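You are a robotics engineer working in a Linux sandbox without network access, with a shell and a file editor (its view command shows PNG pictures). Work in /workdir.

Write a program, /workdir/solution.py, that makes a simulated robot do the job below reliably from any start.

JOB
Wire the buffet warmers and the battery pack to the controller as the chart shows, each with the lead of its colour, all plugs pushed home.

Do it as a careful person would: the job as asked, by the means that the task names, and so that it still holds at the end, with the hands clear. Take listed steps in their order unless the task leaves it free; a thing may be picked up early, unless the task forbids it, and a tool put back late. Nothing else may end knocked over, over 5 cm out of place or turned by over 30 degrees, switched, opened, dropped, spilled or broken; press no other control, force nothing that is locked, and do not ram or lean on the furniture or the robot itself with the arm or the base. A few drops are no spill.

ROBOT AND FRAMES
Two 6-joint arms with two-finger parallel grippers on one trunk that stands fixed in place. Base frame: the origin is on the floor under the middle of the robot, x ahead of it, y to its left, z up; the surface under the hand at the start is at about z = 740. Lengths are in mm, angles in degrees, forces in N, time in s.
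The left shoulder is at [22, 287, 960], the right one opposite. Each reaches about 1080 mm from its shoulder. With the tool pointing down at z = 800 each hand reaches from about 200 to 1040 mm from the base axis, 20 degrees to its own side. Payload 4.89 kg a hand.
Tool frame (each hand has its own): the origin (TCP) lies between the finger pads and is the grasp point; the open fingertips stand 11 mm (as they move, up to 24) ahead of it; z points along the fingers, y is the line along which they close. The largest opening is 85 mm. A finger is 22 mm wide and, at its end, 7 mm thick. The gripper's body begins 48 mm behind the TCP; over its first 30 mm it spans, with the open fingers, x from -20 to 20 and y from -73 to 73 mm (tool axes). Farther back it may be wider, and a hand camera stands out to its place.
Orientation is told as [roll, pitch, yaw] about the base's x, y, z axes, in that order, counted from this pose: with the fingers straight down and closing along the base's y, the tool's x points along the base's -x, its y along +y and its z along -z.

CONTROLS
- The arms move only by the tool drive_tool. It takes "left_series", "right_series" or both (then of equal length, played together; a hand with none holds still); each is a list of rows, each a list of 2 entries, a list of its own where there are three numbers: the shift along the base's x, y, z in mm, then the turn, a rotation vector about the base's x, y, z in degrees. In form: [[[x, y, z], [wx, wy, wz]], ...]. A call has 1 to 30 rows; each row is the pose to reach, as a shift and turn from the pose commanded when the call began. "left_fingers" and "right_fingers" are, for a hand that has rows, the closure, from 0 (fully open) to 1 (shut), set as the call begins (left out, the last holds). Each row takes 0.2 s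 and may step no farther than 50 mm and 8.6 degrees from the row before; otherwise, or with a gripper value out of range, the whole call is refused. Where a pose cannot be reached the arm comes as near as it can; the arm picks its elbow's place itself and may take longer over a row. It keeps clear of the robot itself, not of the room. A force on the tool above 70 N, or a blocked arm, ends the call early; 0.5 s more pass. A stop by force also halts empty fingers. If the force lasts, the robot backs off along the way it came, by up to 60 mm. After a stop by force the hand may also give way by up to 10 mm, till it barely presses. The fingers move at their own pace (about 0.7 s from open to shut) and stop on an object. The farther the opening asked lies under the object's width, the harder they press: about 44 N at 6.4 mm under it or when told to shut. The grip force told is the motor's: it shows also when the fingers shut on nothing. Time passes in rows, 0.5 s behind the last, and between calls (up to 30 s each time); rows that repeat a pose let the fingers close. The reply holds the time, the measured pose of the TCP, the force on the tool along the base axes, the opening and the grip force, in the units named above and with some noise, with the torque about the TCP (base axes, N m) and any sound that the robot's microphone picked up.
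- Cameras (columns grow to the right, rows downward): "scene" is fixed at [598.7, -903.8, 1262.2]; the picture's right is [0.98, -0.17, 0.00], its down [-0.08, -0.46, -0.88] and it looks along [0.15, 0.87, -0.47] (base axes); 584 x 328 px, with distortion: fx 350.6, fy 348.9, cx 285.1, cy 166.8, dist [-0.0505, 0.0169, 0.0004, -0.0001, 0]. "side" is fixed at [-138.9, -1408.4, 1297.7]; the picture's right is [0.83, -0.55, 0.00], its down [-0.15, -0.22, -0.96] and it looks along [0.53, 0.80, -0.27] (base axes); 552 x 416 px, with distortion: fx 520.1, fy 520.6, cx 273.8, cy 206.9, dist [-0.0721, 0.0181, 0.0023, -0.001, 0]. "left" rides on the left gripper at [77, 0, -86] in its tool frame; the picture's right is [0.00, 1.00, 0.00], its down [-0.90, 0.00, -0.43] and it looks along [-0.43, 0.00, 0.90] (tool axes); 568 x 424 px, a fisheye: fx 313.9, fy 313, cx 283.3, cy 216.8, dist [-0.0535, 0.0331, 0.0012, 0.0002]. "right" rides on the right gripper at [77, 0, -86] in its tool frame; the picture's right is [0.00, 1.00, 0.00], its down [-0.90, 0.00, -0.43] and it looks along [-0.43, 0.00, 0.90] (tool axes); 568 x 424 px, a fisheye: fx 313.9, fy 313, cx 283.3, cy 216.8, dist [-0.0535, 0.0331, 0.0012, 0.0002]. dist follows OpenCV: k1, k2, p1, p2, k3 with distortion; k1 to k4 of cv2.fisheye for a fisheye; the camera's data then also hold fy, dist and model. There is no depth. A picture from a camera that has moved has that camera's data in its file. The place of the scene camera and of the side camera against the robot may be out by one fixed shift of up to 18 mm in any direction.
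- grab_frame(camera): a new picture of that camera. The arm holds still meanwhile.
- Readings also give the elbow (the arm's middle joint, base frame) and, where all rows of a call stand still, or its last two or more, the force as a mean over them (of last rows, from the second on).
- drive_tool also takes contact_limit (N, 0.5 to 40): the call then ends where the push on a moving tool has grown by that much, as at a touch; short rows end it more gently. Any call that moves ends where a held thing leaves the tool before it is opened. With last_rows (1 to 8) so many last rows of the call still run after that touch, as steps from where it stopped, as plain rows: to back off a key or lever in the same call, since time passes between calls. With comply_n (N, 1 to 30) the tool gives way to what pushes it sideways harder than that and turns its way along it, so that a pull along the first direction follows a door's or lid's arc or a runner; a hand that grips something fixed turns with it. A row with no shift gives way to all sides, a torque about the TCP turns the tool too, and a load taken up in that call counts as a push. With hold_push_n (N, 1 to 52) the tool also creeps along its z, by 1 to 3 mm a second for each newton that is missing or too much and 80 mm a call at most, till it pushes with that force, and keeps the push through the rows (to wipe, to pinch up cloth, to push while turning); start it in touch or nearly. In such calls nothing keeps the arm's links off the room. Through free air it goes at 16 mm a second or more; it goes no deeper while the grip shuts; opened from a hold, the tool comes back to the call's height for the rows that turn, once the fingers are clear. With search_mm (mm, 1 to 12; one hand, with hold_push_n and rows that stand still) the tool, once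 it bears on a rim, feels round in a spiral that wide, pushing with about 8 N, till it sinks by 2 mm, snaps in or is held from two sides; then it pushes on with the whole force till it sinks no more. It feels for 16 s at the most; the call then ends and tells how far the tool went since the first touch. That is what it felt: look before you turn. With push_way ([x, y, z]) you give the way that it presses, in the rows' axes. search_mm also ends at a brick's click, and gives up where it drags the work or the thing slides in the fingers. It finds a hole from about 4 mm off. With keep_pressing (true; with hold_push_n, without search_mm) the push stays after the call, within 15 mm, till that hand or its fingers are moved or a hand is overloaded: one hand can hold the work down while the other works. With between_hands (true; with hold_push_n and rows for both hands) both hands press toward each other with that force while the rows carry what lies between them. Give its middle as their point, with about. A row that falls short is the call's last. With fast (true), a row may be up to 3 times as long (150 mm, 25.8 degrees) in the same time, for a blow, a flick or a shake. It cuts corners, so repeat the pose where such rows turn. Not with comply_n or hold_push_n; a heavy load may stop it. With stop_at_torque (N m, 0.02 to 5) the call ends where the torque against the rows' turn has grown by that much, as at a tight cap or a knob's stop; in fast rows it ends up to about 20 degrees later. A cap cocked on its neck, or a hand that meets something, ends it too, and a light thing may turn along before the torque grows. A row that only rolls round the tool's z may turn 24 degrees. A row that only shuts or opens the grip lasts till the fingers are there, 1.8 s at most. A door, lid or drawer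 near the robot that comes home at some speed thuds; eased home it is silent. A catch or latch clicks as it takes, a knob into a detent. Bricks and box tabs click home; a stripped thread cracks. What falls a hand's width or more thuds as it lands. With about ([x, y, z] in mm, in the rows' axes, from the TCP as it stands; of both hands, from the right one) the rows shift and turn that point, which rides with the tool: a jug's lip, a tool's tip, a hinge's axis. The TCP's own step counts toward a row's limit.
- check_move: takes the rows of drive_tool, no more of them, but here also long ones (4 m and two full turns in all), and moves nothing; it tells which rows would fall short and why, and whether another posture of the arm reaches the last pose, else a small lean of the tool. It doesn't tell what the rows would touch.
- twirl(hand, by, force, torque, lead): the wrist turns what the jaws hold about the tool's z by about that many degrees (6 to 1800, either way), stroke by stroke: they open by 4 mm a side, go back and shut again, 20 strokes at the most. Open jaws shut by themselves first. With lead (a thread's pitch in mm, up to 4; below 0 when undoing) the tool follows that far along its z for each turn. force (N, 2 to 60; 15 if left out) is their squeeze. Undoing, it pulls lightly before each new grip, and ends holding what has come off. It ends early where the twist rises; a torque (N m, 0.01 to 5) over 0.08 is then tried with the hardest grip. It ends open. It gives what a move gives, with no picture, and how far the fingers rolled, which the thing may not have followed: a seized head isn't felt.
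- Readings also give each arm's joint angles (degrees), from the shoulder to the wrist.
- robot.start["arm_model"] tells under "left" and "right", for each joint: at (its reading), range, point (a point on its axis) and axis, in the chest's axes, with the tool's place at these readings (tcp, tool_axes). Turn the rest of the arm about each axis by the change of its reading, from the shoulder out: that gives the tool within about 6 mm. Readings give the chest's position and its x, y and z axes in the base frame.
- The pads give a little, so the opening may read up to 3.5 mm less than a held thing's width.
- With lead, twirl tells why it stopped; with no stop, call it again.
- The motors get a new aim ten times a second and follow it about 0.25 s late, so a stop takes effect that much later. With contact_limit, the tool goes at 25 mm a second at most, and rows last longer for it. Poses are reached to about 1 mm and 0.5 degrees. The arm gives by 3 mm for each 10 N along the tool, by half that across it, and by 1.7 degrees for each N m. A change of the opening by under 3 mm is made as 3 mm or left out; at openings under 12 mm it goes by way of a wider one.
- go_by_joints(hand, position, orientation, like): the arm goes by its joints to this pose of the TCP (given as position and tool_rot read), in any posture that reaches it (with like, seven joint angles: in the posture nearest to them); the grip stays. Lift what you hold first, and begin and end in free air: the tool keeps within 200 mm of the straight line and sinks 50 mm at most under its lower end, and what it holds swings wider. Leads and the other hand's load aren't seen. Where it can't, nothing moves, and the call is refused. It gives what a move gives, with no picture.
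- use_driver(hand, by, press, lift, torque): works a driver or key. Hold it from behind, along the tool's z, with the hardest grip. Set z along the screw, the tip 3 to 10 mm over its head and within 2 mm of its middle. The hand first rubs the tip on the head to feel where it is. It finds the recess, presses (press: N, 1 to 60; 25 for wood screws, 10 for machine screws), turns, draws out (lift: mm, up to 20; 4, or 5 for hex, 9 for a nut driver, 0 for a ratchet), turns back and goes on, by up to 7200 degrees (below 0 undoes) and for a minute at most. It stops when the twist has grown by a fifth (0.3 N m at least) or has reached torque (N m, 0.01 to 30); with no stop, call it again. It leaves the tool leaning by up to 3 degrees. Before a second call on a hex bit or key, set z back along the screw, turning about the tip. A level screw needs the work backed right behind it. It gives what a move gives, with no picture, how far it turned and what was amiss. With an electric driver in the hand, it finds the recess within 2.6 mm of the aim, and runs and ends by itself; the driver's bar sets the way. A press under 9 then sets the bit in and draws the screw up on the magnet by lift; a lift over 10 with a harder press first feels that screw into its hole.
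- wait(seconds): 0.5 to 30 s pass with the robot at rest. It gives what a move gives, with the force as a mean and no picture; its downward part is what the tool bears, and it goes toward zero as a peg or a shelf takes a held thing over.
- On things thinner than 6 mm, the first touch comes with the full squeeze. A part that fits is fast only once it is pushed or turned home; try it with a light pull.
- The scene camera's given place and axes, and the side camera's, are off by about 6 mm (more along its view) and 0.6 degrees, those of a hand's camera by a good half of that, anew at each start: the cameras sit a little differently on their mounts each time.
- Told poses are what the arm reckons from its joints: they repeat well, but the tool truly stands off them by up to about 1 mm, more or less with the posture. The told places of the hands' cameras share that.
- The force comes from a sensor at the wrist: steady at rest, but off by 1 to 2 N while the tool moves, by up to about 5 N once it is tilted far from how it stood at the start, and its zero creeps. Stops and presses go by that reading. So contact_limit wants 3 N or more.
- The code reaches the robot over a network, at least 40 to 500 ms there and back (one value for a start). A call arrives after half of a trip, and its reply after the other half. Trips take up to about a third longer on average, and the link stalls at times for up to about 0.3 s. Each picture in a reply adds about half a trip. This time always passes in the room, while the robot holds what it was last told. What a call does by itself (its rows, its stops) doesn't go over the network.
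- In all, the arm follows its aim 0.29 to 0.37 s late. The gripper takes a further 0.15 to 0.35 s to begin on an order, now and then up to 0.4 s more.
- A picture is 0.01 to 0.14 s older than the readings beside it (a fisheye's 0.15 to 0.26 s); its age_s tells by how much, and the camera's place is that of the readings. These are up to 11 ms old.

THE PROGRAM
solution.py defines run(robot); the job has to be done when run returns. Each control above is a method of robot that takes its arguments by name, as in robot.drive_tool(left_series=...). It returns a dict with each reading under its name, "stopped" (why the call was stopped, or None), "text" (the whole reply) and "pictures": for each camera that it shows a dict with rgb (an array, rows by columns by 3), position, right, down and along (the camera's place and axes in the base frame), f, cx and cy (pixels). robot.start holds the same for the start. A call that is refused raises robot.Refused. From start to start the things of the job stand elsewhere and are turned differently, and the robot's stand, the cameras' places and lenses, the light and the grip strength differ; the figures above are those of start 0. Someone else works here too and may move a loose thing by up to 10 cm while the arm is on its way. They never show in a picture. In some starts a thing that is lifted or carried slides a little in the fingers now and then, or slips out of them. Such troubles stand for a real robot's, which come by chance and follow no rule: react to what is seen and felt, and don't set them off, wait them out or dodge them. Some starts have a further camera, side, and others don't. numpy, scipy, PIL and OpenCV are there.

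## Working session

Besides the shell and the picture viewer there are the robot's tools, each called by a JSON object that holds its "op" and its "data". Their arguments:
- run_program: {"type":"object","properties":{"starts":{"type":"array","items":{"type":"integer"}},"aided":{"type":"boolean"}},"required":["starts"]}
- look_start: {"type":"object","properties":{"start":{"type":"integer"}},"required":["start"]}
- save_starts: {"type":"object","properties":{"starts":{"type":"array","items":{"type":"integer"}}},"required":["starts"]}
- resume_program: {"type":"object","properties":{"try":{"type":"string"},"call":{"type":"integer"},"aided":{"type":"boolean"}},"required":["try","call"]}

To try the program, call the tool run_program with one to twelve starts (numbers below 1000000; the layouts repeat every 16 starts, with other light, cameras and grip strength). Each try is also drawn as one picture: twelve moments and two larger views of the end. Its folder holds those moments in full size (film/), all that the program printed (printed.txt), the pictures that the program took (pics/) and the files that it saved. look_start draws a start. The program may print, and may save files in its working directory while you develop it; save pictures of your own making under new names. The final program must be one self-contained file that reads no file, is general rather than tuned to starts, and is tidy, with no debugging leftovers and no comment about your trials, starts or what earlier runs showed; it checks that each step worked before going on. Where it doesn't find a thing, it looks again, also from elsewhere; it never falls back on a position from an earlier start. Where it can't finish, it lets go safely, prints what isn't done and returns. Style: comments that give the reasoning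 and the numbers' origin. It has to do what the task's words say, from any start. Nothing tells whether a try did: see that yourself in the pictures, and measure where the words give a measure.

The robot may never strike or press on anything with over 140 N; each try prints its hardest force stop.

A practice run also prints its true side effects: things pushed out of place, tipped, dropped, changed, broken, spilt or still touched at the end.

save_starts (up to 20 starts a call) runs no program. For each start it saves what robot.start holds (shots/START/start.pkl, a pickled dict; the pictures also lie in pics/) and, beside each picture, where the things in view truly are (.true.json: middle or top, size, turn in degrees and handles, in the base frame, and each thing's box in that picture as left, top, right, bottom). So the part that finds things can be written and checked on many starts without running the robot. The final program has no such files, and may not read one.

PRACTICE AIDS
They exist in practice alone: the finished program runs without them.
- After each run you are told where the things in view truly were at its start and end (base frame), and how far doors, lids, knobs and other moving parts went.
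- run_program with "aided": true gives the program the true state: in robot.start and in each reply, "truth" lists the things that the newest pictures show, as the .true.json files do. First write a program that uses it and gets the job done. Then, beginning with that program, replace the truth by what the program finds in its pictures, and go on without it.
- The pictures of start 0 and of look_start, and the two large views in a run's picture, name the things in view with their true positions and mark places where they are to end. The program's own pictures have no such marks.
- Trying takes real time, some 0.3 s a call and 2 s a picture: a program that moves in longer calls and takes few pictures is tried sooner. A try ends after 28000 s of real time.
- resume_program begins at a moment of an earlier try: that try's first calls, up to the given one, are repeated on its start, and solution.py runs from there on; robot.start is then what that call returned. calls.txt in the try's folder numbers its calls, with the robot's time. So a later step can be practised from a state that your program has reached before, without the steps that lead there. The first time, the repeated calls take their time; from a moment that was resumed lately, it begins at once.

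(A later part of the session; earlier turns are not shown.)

View /workdir/v/a.png

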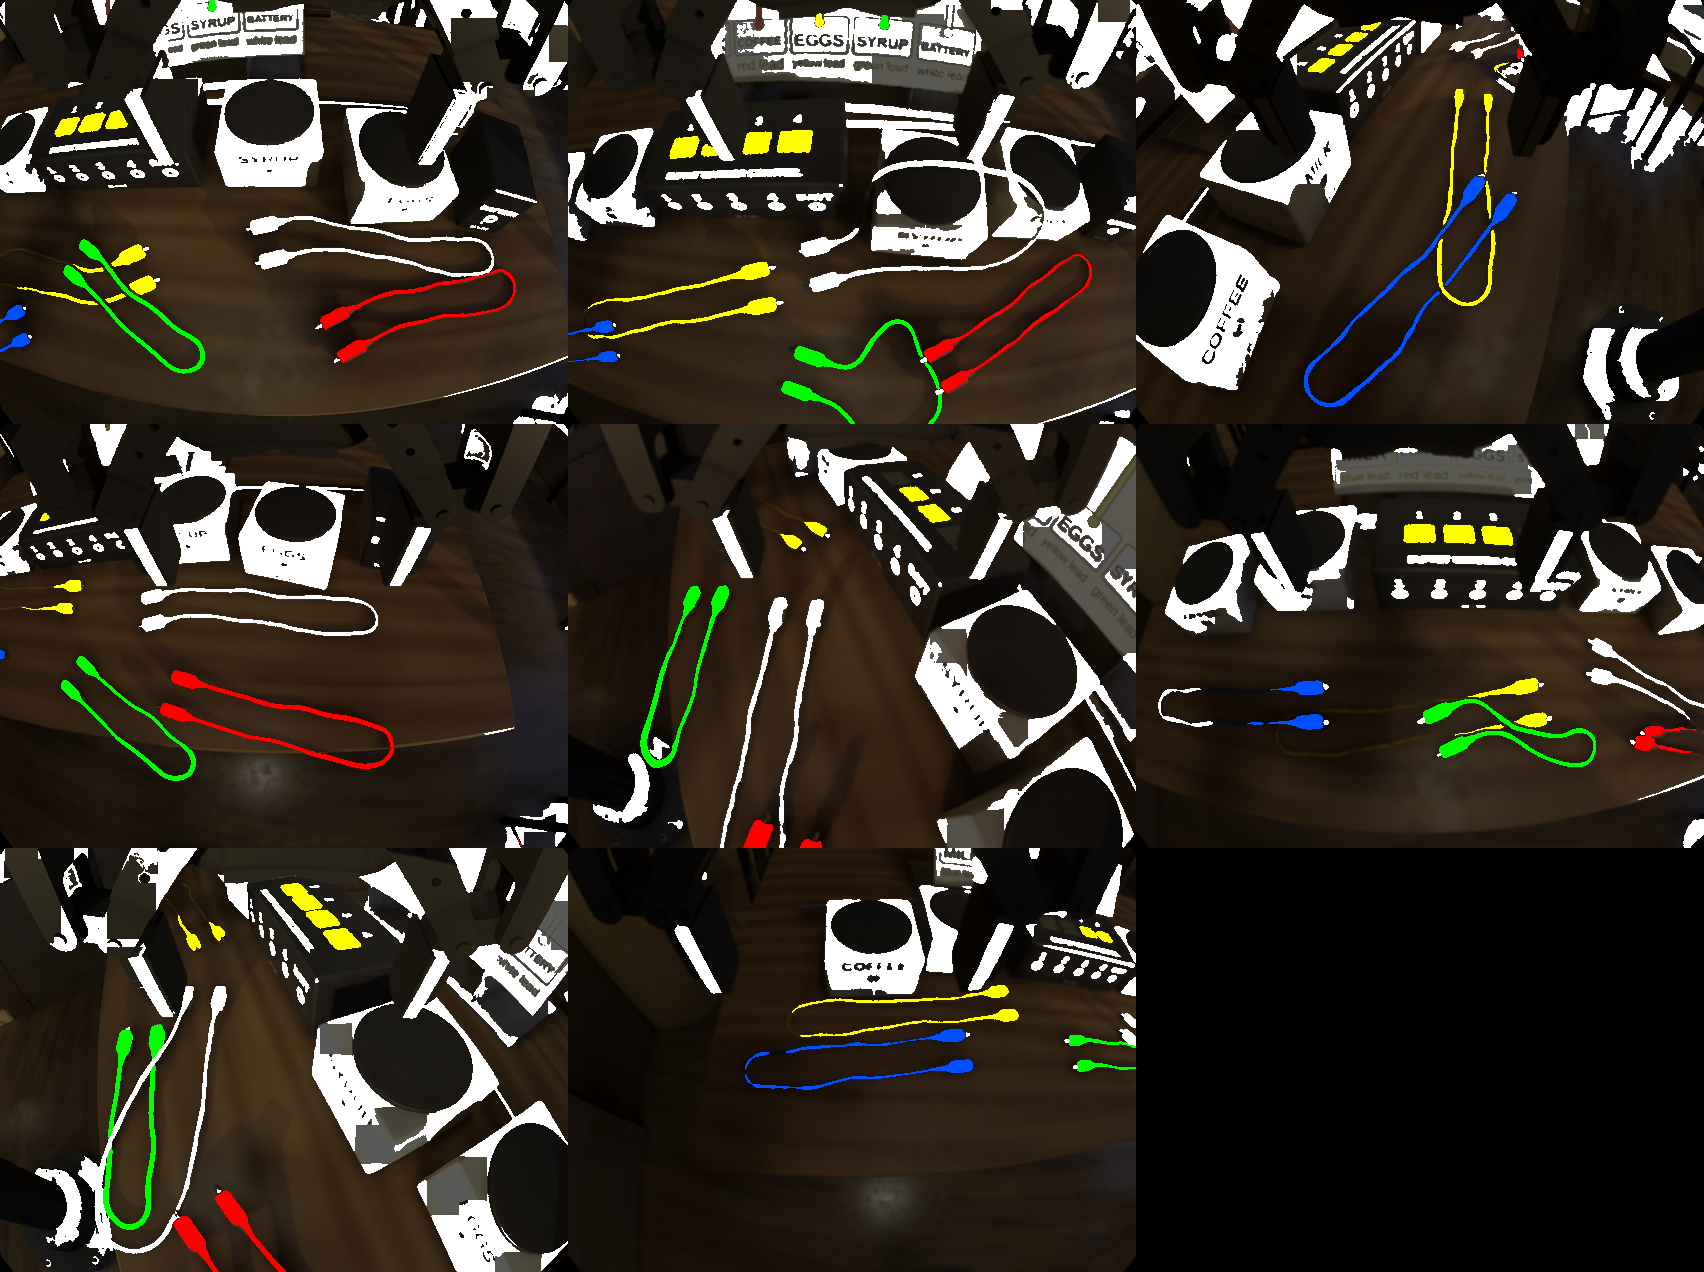

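```bash
cd /workdir && ls && ls p runs && cat p/10_base.py
```

```text
X.pkl
dev.py
mont.py
p
pics
runs
shots
show.py
solution.py
src
start0
t1.py
t2.py
t3.py
t4.py
t5.py
t6.py
v
p:
10_base.py
20_colour.py
30_sockets.py
collect.py
dev_footer.py

runs:
002_start14
003_start0
004_start0
004_start13
004_start2
004_start5
005_start0
006_start13
007_start13
008_start13
008_start14
008_start19
008_start2
008_start28
008_start5
008_start6
008_start9
import itertools

import cv2
import numpy as np
from scipy import ndimage
from scipy.optimize import least_squares
from scipy.spatial import cKDTree
from scipy.spatial.transform import Rotation

HANDS = ("left", "right")
SIDE = {"left": 1.0, "right": -1.0}
UP = np.array([0.0, 0.0, 1.0])
TOOL_DOWN = np.diag([-1.0, 1.0, -1.0])

# The gripper and its camera, from the robot's description (mm, degrees).
FULL_OPENING = 85.0
FINGER_TIP = 23.0           # ahead of the TCP at openings of 14 to 30 mm
FINGER_HALF_WIDTH = 11.0
FINGER_THICKNESS = 7.0
CAMERA_PLACE = np.array([77.0, 0.0, -86.0])
CAMERA_LEAN = 25.5          # the camera looks this far toward the fingers


# ---------------------------------------------------------------- geometry
# The jaws always close level, so a pose is (x, y, z, heading, tilt): the fingers
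# point down and lean by the tilt toward the heading, and the camera trails behind.

def unit(v):
    return v / (np.linalg.norm(v, axis=-1, keepdims=True) + 1e-12)


def way(heading):
    return np.array([np.cos(np.radians(heading)), np.sin(np.radians(heading)), 0.0])


def heading_of(v):
    return float(np.degrees(np.arctan2(v[1], v[0])))


def wrapped(angle):
    return (angle + 180.0) % 360.0 - 180.0


def frame(heading, pitch=0.0, roll=0.0):
    """Axes (ahead, left, up) as columns; a positive pitch raises the nose."""
    return Rotation.from_euler("ZYX", [heading, -pitch, roll], degrees=True).as_matrix()


def tool_axes(pose):
    return frame(pose[3], pose[4]) @ TOOL_DOWN


def pose_for(point, heading, tilt, carried=(0.0, 0.0, 0.0)):
    """The pose that puts `carried`, a point of the tool frame, at `point`."""
    axes = frame(heading, tilt) @ TOOL_DOWN
    return np.r_[np.asarray(point, float) - axes @ carried, heading, tilt]


def shifted(pose, shift):
    return np.r_[pose[:3] + shift, pose[3:]]


def corners(*ranges):
    return np.array(list(itertools.product(*ranges)), float)


class Arm:
    """Closed-form reach of one arm, with its lengths taken from the arm model."""

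    def __init__(self, start, hand):
        model = start["arm_model"][hand]
        chest = np.array(start["chest axes"])
        points = np.array(model["point"]) @ chest + start["chest position"]
        axes = np.array(model["axis"]) @ chest
        tcp = np.array(model["tcp"]) @ chest + start["chest position"]
        normal = axes[1] * np.sign(np.cross(tcp - points[0], axes[1])[2])
        self.base = points[0]
        self.offset = (points[5] - self.base) @ normal
        self.length = sum(np.linalg.norm(np.cross(points[k + 1] - points[k], normal)) for k in (2, 3))
        self.wrist_link = abs((points[6] - points[5]) @ axes[5])
        self.hand_length = abs((tcp - points[5]) @ axes[6])

    def _wrist(self, pose):
        return pose[:3] - self.hand_length * tool_axes(pose)[:, 2] - self.base

    def plane(self, pose):
        """Heading of the upright plane in which the upper arm and the forearm lie."""
        wrist = self._wrist(pose)
        return heading_of(wrist) - np.degrees(np.arcsin(np.clip(self.offset / np.hypot(*wrist[:2]), -1, 1)))

    def unwound(self, pose):
        """The same pose, its heading counted so that the last joint stays in range."""
        plane = self.plane(pose)
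        return np.r_[pose[:3], plane + wrapped(pose[3] - plane), pose[4]]

    def spare(self, pose):
        """Reach left over in mm; negative where the pose should not be asked for."""
        plane = self.plane(pose)
        normal, axes = way(plane + 90), tool_axes(pose)
        link = unit(np.cross(axes[:, 2], normal))
        if -axes[:, 0] @ link < np.cos(np.radians(168)):    # the last joint ends at 175
            return -100.0
        span = np.linalg.norm(self._wrist(pose) - self.offset * normal - self.wrist_link * link)
        return self.length - 12.0 - span    # 12 mm short of straight bends the elbow by 20


# ---------------------------------------------------------------- pictures

class View:
    """One picture of a hand's fisheye camera, with the hand's pose at that moment."""

    def __init__(self, picture, tcp, axes, opening, mount=np.zeros(6)):
        self.rgb = np.ascontiguousarray(picture["rgb"], np.uint8)
        self.tcp, self.tool, self.opening = tcp, axes, opening
        self.focal = np.array([picture["f"], picture["fy"]])
        self.middle = np.array([picture["cx"], picture["cy"]])
        self.lens = np.r_[picture["dist"][3::-1], 1.0]
        u, _, vt = np.linalg.svd(np.array([picture["right"], picture["down"], picture["along"]]).T)
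        self.place, self.axes = np.array(picture["position"], float), u @ vt
        self.correct(mount)

    def correct(self, mount):
        """Apply the mount's error: a shift and a turn in the camera's own axes."""
        self.place = self.place + self.axes @ mount[:3]
        self.axes = self.axes @ Rotation.from_rotvec(mount[3:], degrees=True).as_matrix()

    def project(self, points):
        q = (points - self.place) @ self.axes
        off = np.hypot(q[..., 0], q[..., 1]) + 1e-9
        angle = np.arctan2(off, q[..., 2])
        radius = angle * np.polyval(self.lens, angle * angle)
        return q[..., :2] * (radius / off)[..., None] * self.focal + self.middle

    def rays(self, pixels):
        flat = (pixels - self.middle) / self.focal
        radius = np.linalg.norm(flat, axis=-1, keepdims=True) + 1e-12
        angle = radius
        for _ in range(8):
            angle = radius / np.polyval(self.lens, angle * angle)
        return np.concatenate([flat * np.sin(angle) / radius, np.cos(angle)], -1) @ self.axes.T

    def on_level(self, pixels, z):
        rays = self.rays(pixels)
        return self.place + rays * (z - self.place[2]) / np.minimum(rays[..., 2:], -1e-3)

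    def scale(self, points):
        """Pixels per mm at these points."""
        return self.focal[0] / np.linalg.norm(points - self.place, axis=-1)

    def sample(self, image, points, outside=0.0):
        return read_pixels(image, self.project(points), outside)

    def outline(self, blocks):
        """Mask of convex blocks, each given by its corners."""
        mask = np.zeros(self.rgb.shape[:2], np.uint8)
        share = np.linspace(0, 1, 7)[:, None, None, None]
        for block in blocks:
            # The lens bends straight edges, so points between the corners are drawn too.
            points = (block[:, None] * share + block[None] * (1 - share)).reshape(-1, 3)
            points = points[unit(points - self.place) @ self.axes[:, 2] > 0.1]
            if len(points) > 2:
                cv2.fillConvexPoly(mask, cv2.convexHull(np.round(self.project(points)).astype(np.int32)), 1)
        return mask > 0

    def hand_mask(self):
        """Where the own pads, links and palm fill the picture (traced from its pictures)."""
        gap = self.opening / 2
        tip = 22.0 - 13.0 * (self.opening / FULL_OPENING) ** 2.5
        blocks = [corners((-21, 21), (-45, 45), (-90, -63))]
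        for side in (1, -1):
            pad = corners((-12, 12), (gap, gap + 8), (tip - 40, tip))
            back = np.vstack([corners((-8, 8), (gap + 7, gap + 15), (tip - 8,)),
                              corners((-13, 13), (gap, gap + 25), (tip - 42,))])
            links = np.vstack([corners((-19, 19), (gap, gap + 32), (tip - 41,)), corners((-19, 19), (6, 80), (-82,))])
            blocks += [block * (1, side, 1) for block in (pad, back, links)]
        return self.outline([block @ self.tool.T + self.tcp for block in blocks])


def read_pixels(image, pixels, outside=0.0):
    return ndimage.map_coordinates(image, [pixels[..., 1], pixels[..., 0]], output=np.float32, order=1, cval=outside)


def find_mount(views):
    """The camera's error on its mount, from pictures of the room in differing poses.

    Two rays to the same speck must meet. The mount is the shift and turn for which
    they miss least. Returns it with the standard error of its shift (mm).
    """
    sift, specks = cv2.SIFT_create(contrastThreshold=0.02), []
    for view in views:
        free = cv2.erode(np.uint8(~view.hand_mask()), np.ones((15, 15), np.uint8))
        spots, looks = sift.detectAndCompute(cv2.cvtColor(view.rgb, cv2.COLOR_RGB2GRAY), free)
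        specks.append((view.rays(np.array([s.pt for s in spots]).reshape(-1, 2)) @ view.axes, looks))
    pairs = [(i, j, specks[i][0][best.queryIdx], specks[j][0][best.trainIdx])
             for i, j in itertools.combinations(range(len(views)), 2)
             if min(len(specks[i][0]), len(specks[j][0])) > 1
             and np.linalg.norm(views[i].place - views[j].place) > 30
             for best, second in cv2.BFMatcher().knnMatch(specks[i][1], specks[j][1], k=2)
             if best.distance < 0.75 * second.distance]
    if len(pairs) < 100:
        return np.zeros(6), np.inf
    first, second, rays_a, rays_b = (np.array(column) for column in zip(*pairs))
    told_axes, told_places = np.array([v.axes for v in views]), np.array([v.place for v in views])

    def misses(mount):
        axes = told_axes @ Rotation.from_rotvec(mount[3:], degrees=True).as_matrix()
        places = told_places + told_axes @ mount[:3]
        a, b = np.einsum("nij,nj->ni", axes[first], rays_a), np.einsum("nij,nj->ni", axes[second], rays_b)
        base = places[second] - places[first]
        across_a, across_b = np.cross(base, a), np.cross(base, b)
        return views[0].focal[0] * (across_a * b).sum(1) / np.sqrt((across_a ** 2 + across_b ** 2).sum(1))

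    mount = np.zeros(6)
    for gate in (20.0, 8.0, 3.0, 1.5):      # pixels; false matches drop out step by step
        kept = abs(misses(mount)) < gate
        if kept.sum() < 50:
            return np.zeros(6), np.inf
        fit = least_squares(lambda m: misses(m)[kept], mount, loss="cauchy", f_scale=gate / 4)
        mount = fit.x
    return mount, np.sqrt(np.trace(np.linalg.pinv(fit.jac.T @ fit.jac)[:3, :3])) * np.std(fit.fun)


# ---------------------------------------------------------------- the robot

class Rig:
    """The robot's controls in terms of absolute poses."""

    def __init__(self, robot):
        self.robot, self.reading = robot, robot.start
        self.arms = {hand: Arm(robot.start, hand) for hand in HANDS}
        self.mounts = {hand: np.zeros(6) for hand in HANDS}

    def place(self, hand):
        return np.array(self.reading[hand + "_position"], float)

    def axes(self, hand):
        return Rotation.from_euler("xyz", self.reading[hand + "_tool_rot"], degrees=True).as_matrix() @ TOOL_DOWN

    def pose(self, hand):
        _, pitch, yaw = self.reading[hand + "_tool_rot"]
        return np.r_[self.place(hand), yaw, -pitch]

    def force(self, hand):
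        return np.array(self.reading[hand + "_contact_force"], float)

    def opening(self, hand):
        return float(self.reading[hand + "_gripper_width"])

    def heard(self, sound):
        return any(line.startswith("heard") and sound in line for line in self.reading["text"].splitlines())

    def view(self, hand, picture):
        return View(picture, self.place(hand), self.axes(hand), self.opening(hand), self.mounts[hand])

    def look(self, hand):
        return self.view(hand, self.robot.grab_frame(camera=hand)["pictures"][hand])

    def drive(self, **arguments):
        """Returns whether the call ran to its end."""
        self.reading = self.robot.drive_tool(**arguments)
        return not self.reading["stopped"]

    def move_both(self, goals, step=40.0, opening=None, settle=3, **options):
        """Straight moves of one or both hands; `step` is mm per row.

        The arm lags by up to 0.37 s and a picture by 0.26 s more, so `settle` rows of
        standing still follow where the next thing is a picture or a precise reading.
        """
        paths = {h: (self.arms[h].unwound(self.pose(h)), self.arms[h].unwound(np.asarray(goal, float)))
                 for h, goal in goals.items()}
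        count = max(max(np.linalg.norm((b - a)[:3]) / step, np.linalg.norm((b - a)[3:]) / 7.0, 1.0)
                    for a, b in paths.values())
        shares = np.r_[np.linspace(0, 1, int(np.ceil(count)) + 1)[1:], np.ones(settle)]
        if len(shares) > 30:
            halfway = {h: (a + b) / 2 for h, (a, b) in paths.items()}
            return (self.move_both(halfway, step, opening, 0, **options)
                    and all(np.linalg.norm(self.place(h) - halfway[h][:3]) < 20 for h in goals)
                    and self.move_both(goals, step, None, settle, **options))
        for hand, (a, b) in paths.items():
            poses = a + shares[:, None] * (b - a)
            turns = Rotation.from_matrix([tool_axes(p) @ self.axes(hand).T for p in poses]).as_rotvec(degrees=True)
            options[hand + "_series"] = np.stack([poses[:, :3] - a[:3], turns], 1).tolist()
            if opening is not None:
                options[hand + "_fingers"] = 1.0 - opening / FULL_OPENING
        return self.drive(**options)

    def move(self, hand, goal, **options):
        return self.move_both({hand: goal}, **options)

    def nudge(self, hand, shift=(0.0, 0.0, 0.0), rows=1, settle=2, **options):
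        """Shift the aim, not the measured pose: under load the arm gives and the two differ."""
        shares = np.r_[np.arange(1, rows + 1) / rows, np.ones(settle)]
        options[hand + "_series"] = [[(share * np.asarray(shift)).tolist(), [0.0, 0.0, 0.0]] for share in shares]
        return self.drive(**options)

    def grip(self, hand, opening):
        """Set the jaws and wait out their delay of up to 0.75 s. Returns the opening."""
        self.nudge(hand, settle=5, **{hand + "_fingers": 1.0 - opening / FULL_OPENING})
        return self.opening(hand)
```

```bash
cd /workdir && cat p/20_colour.py p/30_sockets.py p/dev_footer.py p/collect.py dev.py mont.py show.py
```

```text
# ---------------------------------------------------------------- colours

COLOURS = ("red", "yellow", "green", "blue", "white")
NOTHING, HIDDEN = -1, -2        # labels of pixels that show no lead, or can't show one


def swell(mask, pixels):
    return cv2.dilate(np.uint8(mask), np.ones((2 * pixels + 1,) * 2, np.uint8)) > 0


def holding(weak, strong):
    """The patches of `weak` that hold a few pixels of `strong`."""
    patches, count = ndimage.label(weak, np.ones((3, 3)))
    return (np.bincount(patches[weak & strong], minlength=count + 1) >= 4)[patches]


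def colour_labels(rgb, plug_pixels):
    """For each pixel the index of the lead colour that it shows.

    The table's brown, like any grey, has its green halfway between its red and its
    blue. As a share of the brightness, red leads lie 0.29 under that, yellow ones 0.23
    and green ones 0.57 over it; the limits are half of this, so they fall on the edges.
    White is told from a gleam on the wood by being no wider than a plug.
    """
    smooth = cv2.GaussianBlur(rgb.astype(np.float32), (0, 0), 0.6)
    r, g, b = cv2.split(smooth)
    bright = smooth.max(2) + 6.0
    excess = (g - (r + b) / 2) / bright
    dull = 1.0 - smooth.min(2) / (bright - 5.0)
    around = cv2.morphologyEx(b, cv2.MORPH_OPEN, np.ones((int(1.6 * plug_pixels) | 1,) * 2, np.uint8))
    blue = holding((b - r) / bright > 0.10, (b - r) / bright > 0.36) & (b > g)
    green = holding((g > r) & (g > b) & (excess > 0.2), (excess > 0.33) & (g > 1.2 * r))
    red = holding((excess < -0.15) & (r > 1.3 * b), excess < -0.2)
    # A blurred edge between green and brown looks yellow, between blue and brown grey.
    yellow = holding((excess > 0.11) & (r > 0.93 * g) & (bright > 50) & ~swell(green, 2), excess > 0.15)
    white = (dull < 0.40) & (b > 1.45 * around + 14) & ~swell(blue, 1)
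    white = holding(white & ~(yellow | red | green), (dull < 0.33) & (b > 1.7 * around + 20))
    return np.select([red, yellow, green, blue, white], range(5), NOTHING).astype(np.int8)


# ---------------------------------------------------------------- sockets and boxes
# Sizes of the appliances in mm, measured in rectified pictures of them.

SOCKET_HEIGHT = 42.0
RING_RADIUS, HOLE_RADIUS = 9.0, 3.0
PORT_PITCH = 45.0
BOX_DEPTH = 120.0
BOX_FRONT = {"controller": (240.0, 88.0), "warmer": (115.0, 82.0), "battery": (72.0, 102.0)}


class Box:
    """An appliance: `front` is its middle socket, `heading` the way that plugs go in."""

    def __init__(self, kind, front, heading):
        self.kind, self.front, self.heading = kind, np.array(front, float), heading

    def socket(self, offset=0.0):
        return self.front + offset * way(self.heading + 90)

    def limits(self, margin=0.0):
        width, height = BOX_FRONT[self.kind]
        return np.array([(-margin, BOX_DEPTH + margin), (-width / 2 - margin, width / 2 + margin),
                         (-SOCKET_HEIGHT, height - SOCKET_HEIGHT + margin)])

    def block(self, margin=0.0):
        return corners(*self.limits(margin)) @ frame(self.heading).T + self.front

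    def distance(self, points):
        local, (low, high) = (points - self.front) @ frame(self.heading), self.limits().T
        return np.linalg.norm(local - np.clip(local, low, high), axis=-1)


def face_grid(centre, heading, across, upward):
    """Points of a box's front round `centre`: columns to the right, rows as given."""
    a, u = np.meshgrid(across, upward)
    return np.asarray(centre)[..., None, None, :] + a[..., None] * way(heading - 90) + u[..., None] * UP


def grey(view):
    return cv2.cvtColor(view.rgb, cv2.COLOR_RGB2GRAY).astype(np.float32)


def rings_in(view, level, near=None, within=np.inf, heading=0.0):
    """Empty sockets in one picture, best first, as (likeness, pixel, on a light box).

    Each dark dot is put at the sockets' height and its surroundings are read in rings
    on an upright face: a socket is a dark hole in an even, light ring, with a darker
    front (controller, battery) or a yet lighter one (warmer) round that.
    """
    image = grey(view)
    log = np.log(image + 20)
    dots = np.max([cv2.GaussianBlur(log, (0, 0), 2 * s) - cv2.GaussianBlur(log, (0, 0), s) for s in (1.3, 2.2, 3.6)], 0)
    rows, columns = np.nonzero((dots == cv2.dilate(dots, np.ones((7, 7)))) & (dots > 0.07) & ~view.hand_mask())
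    pixels = np.c_[columns, rows].astype(float)
    points = view.on_level(pixels, level)
    kept = view.scale(points) > 0.6
    if near is not None:
        kept &= np.linalg.norm(points - near, axis=1) < within
    steps = np.arange(-12.0, 12.1, 0.5)
    across, upward = np.meshgrid(steps, steps)
    radius = np.hypot(across, upward)
    found = []
    for point in points[kept]:
        for _ in range(4):      # centre on the hole
            patch = view.sample(image, face_grid(point, heading, steps, steps))
            ring = patch[(radius > 5.2) & (radius < 7.2)]
            hole = patch[radius < 1.6].mean()
            weight = np.clip((hole + np.percentile(ring, 20)) / 2 - patch, 0, None) * (radius < 4.5) + 1e-9
            point = face_grid(point, heading, np.average(across, weights=weight), np.average(upward, weights=weight))[0, 0]
        front = np.median(patch[(radius > 10.8) & (radius < 12)])
        low, middle = np.percentile(ring, (3, 50))
        if middle - hole < 25 or low - hole < 0.3 * (middle - hole):
            continue
        model = np.select([radius < HOLE_RADIUS, radius < RING_RADIUS], [hole, middle], front).astype(np.float32)
        model = cv2.GaussianBlur(model, (0, 0), 2.0 / view.scale(point))
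        likeness = np.corrcoef(model[radius < 12], patch[radius < 12])[0, 1]
        inner = np.corrcoef(model[radius < 8], patch[radius < 8])[0, 1]
        if (likeness + inner) / 2 > 0.55 and all(np.linalg.norm(view.project(point) - f[1]) > 3 for f in found):
            found.append(((likeness + inner) / 2, view.project(point), front > 0.8 * middle))
    return sorted(found, key=lambda f: -f[0])


def meet(views, pixels):
    """The point where the rays of these pixels come closest, and the worst miss in mm."""
    across = [np.eye(3) - np.outer(ray, ray) for ray in (v.rays(p) for v, p in zip(views, pixels))]
    point = np.linalg.lstsq(sum(across), sum(a @ v.place for a, v in zip(across, views)), rcond=None)[0]
    return point, max(np.linalg.norm(a @ (point - v.place)) for a, v in zip(across, views))


def face_heading(views, box):
    """The heading at which the print and the edges of the box's front run level."""
    width, height = BOX_FRONT[box.kind]
    across, upward = np.arange(6 - width / 2, width / 2 - 6), np.arange(-SOCKET_HEIGHT - 3, height - SOCKET_HEIGHT - 4, 0.5)
    headings = np.arange(-40.0, 40.1, 1.0)
    scores = np.zeros(len(headings))
    for view in views:
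        image = cv2.GaussianBlur(np.log(grey(view) + 20), (0, 0), 0.7)
        image[swell(view.hand_mask(), 3)] = np.nan
        for k, heading in enumerate(headings):
            patch = view.sample(image, face_grid(box.front, heading, across, upward), np.nan)
            rise = np.tanh(np.nan_to_num(patch[2:] - patch[:-2]) / 0.15)
            scores[k] += (rise.mean(1) ** 2).sum()
    k = int(np.clip(np.argmax(scores), 1, len(scores) - 2))
    before, best, after = scores[k - 1:k + 2]
    return headings[k] + np.clip((before - after) / (2 * (before - 2 * best + after) - 1e-12), -1, 1)


def find_boxes(views, table):
    """The appliances whose empty sockets show in at least two of the pictures."""
    level = table + SOCKET_HEIGHT
    sightings = [(view, pixel, light, view.on_level(pixel, level))
                 for view in views for likeness, pixel, light in rings_in(view, level) if likeness > 0.75]
    sockets = []
    while sightings:
        groups = [[s for s in sightings if np.linalg.norm(s[3] - seed[3]) < 14] for seed in sightings]
        group = max(groups, key=len)
        sightings = [s for s in sightings if all(s is not member for member in group)]
        if len({id(s[0]) for s in group}) > 1:
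            point, miss = meet([s[0] for s in group], [s[1] for s in group])
            if miss < 4 and abs(point[2] - level) < 8:
                sockets.append((point, np.mean([s[2] for s in group]) >= 0.5))
    dark = sorted((p for p, light in sockets if not light), key=lambda p: p[1])
    boxes = [Box("warmer", p, 0.0) for p, light in sockets if light]
    boxes += [Box("battery", p, 0.0) for p in dark if sum(np.linalg.norm(p - q) < 1.3 * PORT_PITCH for q in dark) == 1]
    for box in boxes:
        box.heading = face_heading([v for v in views if v.scale(box.front) > 0.7], box)
    for k in range(len(dark) - 4):
        row = np.array(dark[k:k + 5])
        if np.all(abs(np.linalg.norm(np.diff(row, axis=0), axis=1) - PORT_PITCH) < 5):
            boxes.append(Box("controller", row.mean(0), heading_of(row[4] - row[0]) - 90))
    return sorted(boxes, key=lambda b: -b.front[1])


# ======== development only ========
import pickle as _pickle, time as _time, traceback as _tb
class _Spy:
    def __init__(s, robot):
        s._r=robot; s.start=robot.start; s.Refused=robot.Refused; s.calls=[('start',{},s._strip(robot.start))]; s.npic=0
        s.f=open('log.txt','w')
    def _strip(s,L):
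        L=dict(L); L['pictures']={c:{k:v for k,v in p.items() if k!='rgb'} for c,p in (L.get('pictures') or {}).items()}; return L
    def note(s,*a):
        print(f'[c{len(s.calls)-1} p{s.npic}]',*[np.round(x,1).tolist() if isinstance(x,(np.ndarray,np.floating,float)) else x for x in a],file=s.f,flush=True)
    def __getattr__(s,name):
        def call(**kw):
            try: L=getattr(s._r,name)(**kw)
            except s.Refused as e:
                s.note('REFUSED',name,e); raise
            s.calls.append((name,kw,s._strip(L)))
            if name=='grab_frame': s.npic+=1
            elif name=='drive_tool':
                for h in ('left','right'):
                    if h+'_series' in kw:
                        s.note('  .',h[0],L[h+'_position'],L[h+'_tool_rot'][1:],'F',L[h+'_contact_force'],'w',L[h+'_gripper_width'],'t',L['t'],
                          *[l[:110] for l in L['text'].split('\n') if not l.startswith(('left_','right_','t:','chest','left joints','right joints'))])
            return L
        return call
_run=run
def run(robot):
    global note
    spy=_Spy(robot); note=spy.note; t0=_time.time()
    try: _run(spy)
    except Exception:
        spy.note('CRASH',_tb.format_exc()); raise
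    finally:
        spy.note('real',_time.time()-t0,'cpu',_time.process_time())
        _pickle.dump(spy.calls,open('calls.pkl','wb'))

SURVEY = [(690, 340, 930, 0, 35), (690, 140, 930, 0, 35), (760, 190, 930, -70, 10), (780, 150, 1000, 0, 0), (640, 300, 1000, 0, 0), (760, 260, 930, 70, 10), (700, 200, 1060, -15, 50)]
def run(robot):
    rig=Rig(robot)
    for x,y,z,hh,t in SURVEY:
        rig.move_both({h:np.array([x,SIDE[h]*y,z,SIDE[h]*hh,t],float) for h in HANDS})
        for h in HANDS: rig.look(h)
    T={}
    for c in robot.calls:
        for t in c[2].get('truth',[]): T[t['name'],tuple(np.round(np.array(t['centre'])/6))]=t
    T=list(T.values())
    ctrl=np.array([t for t in T if 'controller' in t['name']][0]['centre'])
    park=lambda h: np.array([520,SIDE[h]*450,1050,0,0.])
    rig.move_both({'right':park('right'),'left':np.array([ctrl[0]-60,ctrl[1]+40,1180,0,40])}); rig.look('left')
    rig.move('left',np.array([ctrl[0]-60,ctrl[1]-40,1080,0,45])); rig.look('left')
    for name,h in (('yellow plug','left'),('blue plug','left'),('white plug','right'),('red plug','right'),('green plug','right')):
        o='left' if h=='right' else 'right'
        if np.linalg.norm(rig.place(o)-park(o)[:3])>5: rig.move(o,park(o),opening=85)
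        P=max([np.array(t['centre']) for t in robot.start['truth'] if t['name']==name],key=lambda p:p[0])
        Q=min([np.array(t['centre']) for t in robot.start['truth'] if t['name']==name],key=lambda p:p[0])
        hd=heading_of(P-rig.arms[h].base)
        for u,v in ((20,85),(20,-85),(150,0)):
            while True:
                ps=pose_for(P-u*way(hd)+v*way(hd+90)+UP*228,hd,max(0,np.degrees(np.arctan2(u,228))-18),CAMERA_PLACE)
                if rig.arms[h].spare(ps)>0: break
                u+=10
            rig.move(h,ps,opening=85); rig.look(h); note(ps,rig.arms[h].spare(ps),rig.reading[h+'_joint angles'],rig.arms[h].plane(ps))
        hd=heading_of(P-Q)+(90 if h=='right' else -90)
        rig.move(h,pose_for(P+UP*45,hd,12,(0,0,18)),opening=28); rig.look(h)
import glob,pickle,cv2,numpy as np,os,sys,time
from mont import mont
np.set_printoptions(suppress=True,precision=1,linewidth=200)
def note(*a): pass
for _f in sorted(glob.glob('/workdir/p/[0-9]*.py')): exec(compile(open(_f).read(),_f,'exec'))
def load(run):
    """all hand views of a run, calibrated; each has .hand .truth .call .k"""
    d=f'/workdir/runs/{run}'
    calls=pickle.load(open(d+'/calls.pkl','rb'))
    fs=[f for f in sorted(glob.glob(d+'/pics/*.png'),key=lambda f:int(f.split('/')[-1].split('_')[0])) if '/000_' not in f]
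    class R: start=calls[0][2]
    rig=Rig(R); V=[]
    for ci,(name,kw,L) in enumerate(calls):
        if name=='grab_frame':
            h=kw['camera']; p=dict(L['pictures'][h]); p['rgb']=cv2.imread(fs[len(V)])[...,::-1]
            if h not in HANDS: V.append(None); continue
            v=rig.view(h,p); v.hand=h; v.truth=L.get('truth'); v.call=ci; v.k=len(V); V.append(v)
        elif 'left_position' in L: rig.reading=L
    cf=f'/workdir/v/mount_{run.split("start")[1]}.pkl'
    if os.path.exists(cf): M=pickle.load(open(cf,'rb'))
    else:
        M={h:find_mount([v for v in V[:14] if v.hand==h]) for h in HANDS}; pickle.dump(M,open(cf,'wb')); print(run,M)
    for v in V:
        if v is not None: v.correct(M[v.hand][0])
    rig.mounts={h:M[h][0] for h in HANDS}
    return V,calls,rig
def up(im): return cv2.rotate(np.ascontiguousarray(im[...,::-1]),cv2.ROTATE_180)
SURV=[f'008_start{s}' for s in (2,5,6,9,13,14,19,28)]
PAL=np.array([(255,0,0),(255,255,0),(0,255,0),(0,80,255),(255,255,255),(90,0,90),(0,0,0)],np.uint8)
def labim(v,lab): 
    im=(v.rgb*0.35).astype(np.uint8); im[lab>=0]=PAL[lab[lab>=0]]; im[lab==-2]//=2; return im
def true_boxes(start):
    T={}
    for d in glob.glob('/workdir/runs/00[3489]_start*'):
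        if int(d.split('start')[1])%16!=start%16: continue
        Ls=[c[2] for c in pickle.load(open(d+'/calls.pkl','rb'))] if os.path.exists(d+'/calls.pkl') else pickle.load(open(d+'/log.pkl','rb'))
        for L in Ls:
            for t in L.get('truth',[]):
                if 'plug' not in t['name'] and 'lead' not in t['name']: T.setdefault(t['name'],(np.array(t['centre'])[:2]-60*way(t['yaw']+90)[:2],t['yaw']+90))
    return T
import cv2, numpy as np
def mont(ims, cols, path, scale=1.0, labels=None):
    h=max(i.shape[0] for i in ims); w=max(i.shape[1] for i in ims)
    rows=(len(ims)+cols-1)//cols
    M=np.zeros((rows*h,cols*w,3),np.uint8)
    for k,i in enumerate(ims):
        if i.ndim==2: i=cv2.cvtColor(i,cv2.COLOR_GRAY2BGR)
        r,c=divmod(k,cols); M[r*h:r*h+i.shape[0],c*w:c*w+i.shape[1]]=i
        if labels: cv2.putText(M,str(labels[k]),(c*w+3,r*h+14),0,0.5,(0,255,255),1)
    if scale!=1: M=cv2.resize(M,None,fx=scale,fy=scale,interpolation=cv2.INTER_CUBIC if scale>1 else cv2.INTER_AREA)
    cv2.imwrite(path,M)
import sys,glob,cv2
from mont import mont
run=sys.argv[1]; fs=[f for f in sorted(glob.glob(f'runs/{run}/pics/*.png'),key=lambda f:int(f.split('/')[-1].split('_')[0])) if '/000_' not in f]
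idx=eval(sys.argv[2]); sc=float(sys.argv[3]) if len(sys.argv)>3 else 0.75; cols=int(sys.argv[4]) if len(sys.argv)>4 else 4
idx=[i for i in idx if i<len(fs)]; print(len(fs))
ims=[cv2.rotate(cv2.imread(fs[i]),cv2.ROTATE_180) if 'left' in fs[i] or 'right' in fs[i] else cv2.imread(fs[i]) for i in idx]
mont(ims,cols,'v/a.png',sc,idx)
```

```bash
cd /workdir && python show.py 008_start13 "range(14)" 0.75 4 && ls shots/0 shots/0/pics runs/008_start13 && cat shots/0/pics/*scene*.true.json | head -80
```

```text
14
runs/008_start13:
calls.pkl
calls.txt
film
film.png
log.txt
pics
printed.txt
solution.py

shots/0:
pics
start.pkl

shots/0/pics:
000_left.json
000_left.png
000_left.true.json
000_right.json
000_right.png
000_right.true.json
000_scene.json
000_scene.png
000_scene.true.json
000_side.json
000_side.png
000_side.true.json
{"time_s": 0.0, "things": [{"name": "red lead", "centre": [657.0, -436.0, 743.0], "corners": [[707.0, -323.0, 747.0], [666.0, -313.0, 747.0], [616.0, -532.0, 742.0], [648.0, -539.0, 742.0]], "top_z": 747.0, "box": [253, 255, 290, 338]}, {"name": "red plug", "centre": [672.0, -291.0, 747.0], "size": [14.0, 14.0, 50.0], "yaw": 22.0, "tilt": 90, "foot_top_z": [740.0, 754.0], "box": [268, 240, 275, 256]}, {"name": "red plug", "centre": [712.0, -301.0, 747.0], "size": [14.0, 14.0, 50.0], "yaw": 62.0, "tilt": 90, "foot_top_z": [740.0, 754.0], "box": [287, 241, 294, 257]}, {"name": "blue lead", "centre": [687.0, 319.0, 743.0], "corners": [[741.0, 209.0, 747.0], [671.0, 428.0, 742.0], [643.0, 418.0, 742.0], [700.0, 197.0, 747.0]], "top_z": 747.0, "box": [240, 133, 271, 155]}, {"name": "blue plug", "centre": [707.0, 175.0, 747.0], "size": [14.0, 14.0, 50.0], "yaw": 93.0, "tilt": 90, "foot_top_z": [740.0, 754.0], "box": [260, 155, 266, 162]}, {"name": "blue plug",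 "centre": [747.0, 187.0, 747.0], "size": [14.0, 14.0, 50.0], "yaw": 97.0, "tilt": 90, "foot_top_z": [740.0, 754.0], "box": [271, 153, 278, 160]}, {"name": "yellow lead", "centre": [814.0, 118.0, 743.0], "corners": [[845.0, -23.0, 747.0], [822.0, 242.0, 742.0], [788.0, 241.0, 742.0], [803.0, -26.0, 747.0]], "top_z": 747.0, "box": [283, 149, 317, 185]}, {"name": "yellow plug", "centre": [805.0, -49.0, 747.0], "size": [14.0, 14.0, 50.0], "yaw": 82.0, "tilt": 90, "foot_top_z": [740.0, 754.0], "box": [302, 184, 310, 194]}, {"name": "yellow plug", "centre": [847.0, -46.0, 747.0], "size": [14.0, 14.0, 50.0], "yaw": 122.0, "tilt": 90, "foot_top_z": [740.0, 754.0], "box": [316, 182, 323, 192]}, {"name": "green lead", "centre": [735.0, -79.0, 743.0], "corners": [[754.0, -158.0, 742.0], [746.0, 19.0, 747.0], [705.0, 9.0, 747.0], [722.0, -157.0, 742.0]], "top_z": 747.0, "box": [269, 180, 298, 216]}, {"name": "green plug", "centre": [700.0, 31.0, 747.0], "size": [14.0, 14.0, 50.0], "yaw": 132.0, "tilt": 90, "foot_top_z": [740.0, 754.0], "box": [263, 174, 270, 183]}, {"name": "green plug", "centre": [741.0, 41.0, 747.0], "size": [14.0, 14.0, 50.0], "yaw": 104.0, "tilt": 90, "foot_top_z": [740.0, 754.0], "box": [276, 172, 283, 180]}, {"name": "white lead", "centre": [770.0, -287.0, 743.0], "corners": [[786.0, -412.0, 742.0], [798.0, -158.0, 747.0], [761.0, -138.0, 747.0], [753.0, -413.0, 742.0]], "top_z": 747.0, "box": [294, 207, 341, 287]}, {"name": "white plug", "centre": [772.0, -118.0, 747.0], "size": [14.0, 14.0, 50.0], "yaw": -128.0, "tilt": 90, "foot_top_z": [740.0, 754.0], "box": [296, 197, 304, 208]}, {"name": "white plug", "centre": [809.0, -138.0, 747.0], "size": [14.0, 14.0, 50.0], "yaw": 40.0, "tilt": 90, "foot_top_z": [740.0, 754.0], "box": [311, 200, 318, 211]}, {"name":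 "battery pack", "centre": [897.0, -487.0, 791.0], "size": [72.0, 120.0, 102.0], "yaw": -79.0, "tilt": 0, "foot_top_z": [740.0, 842.0], "box": [369, 245, 456, 329]}]}
```

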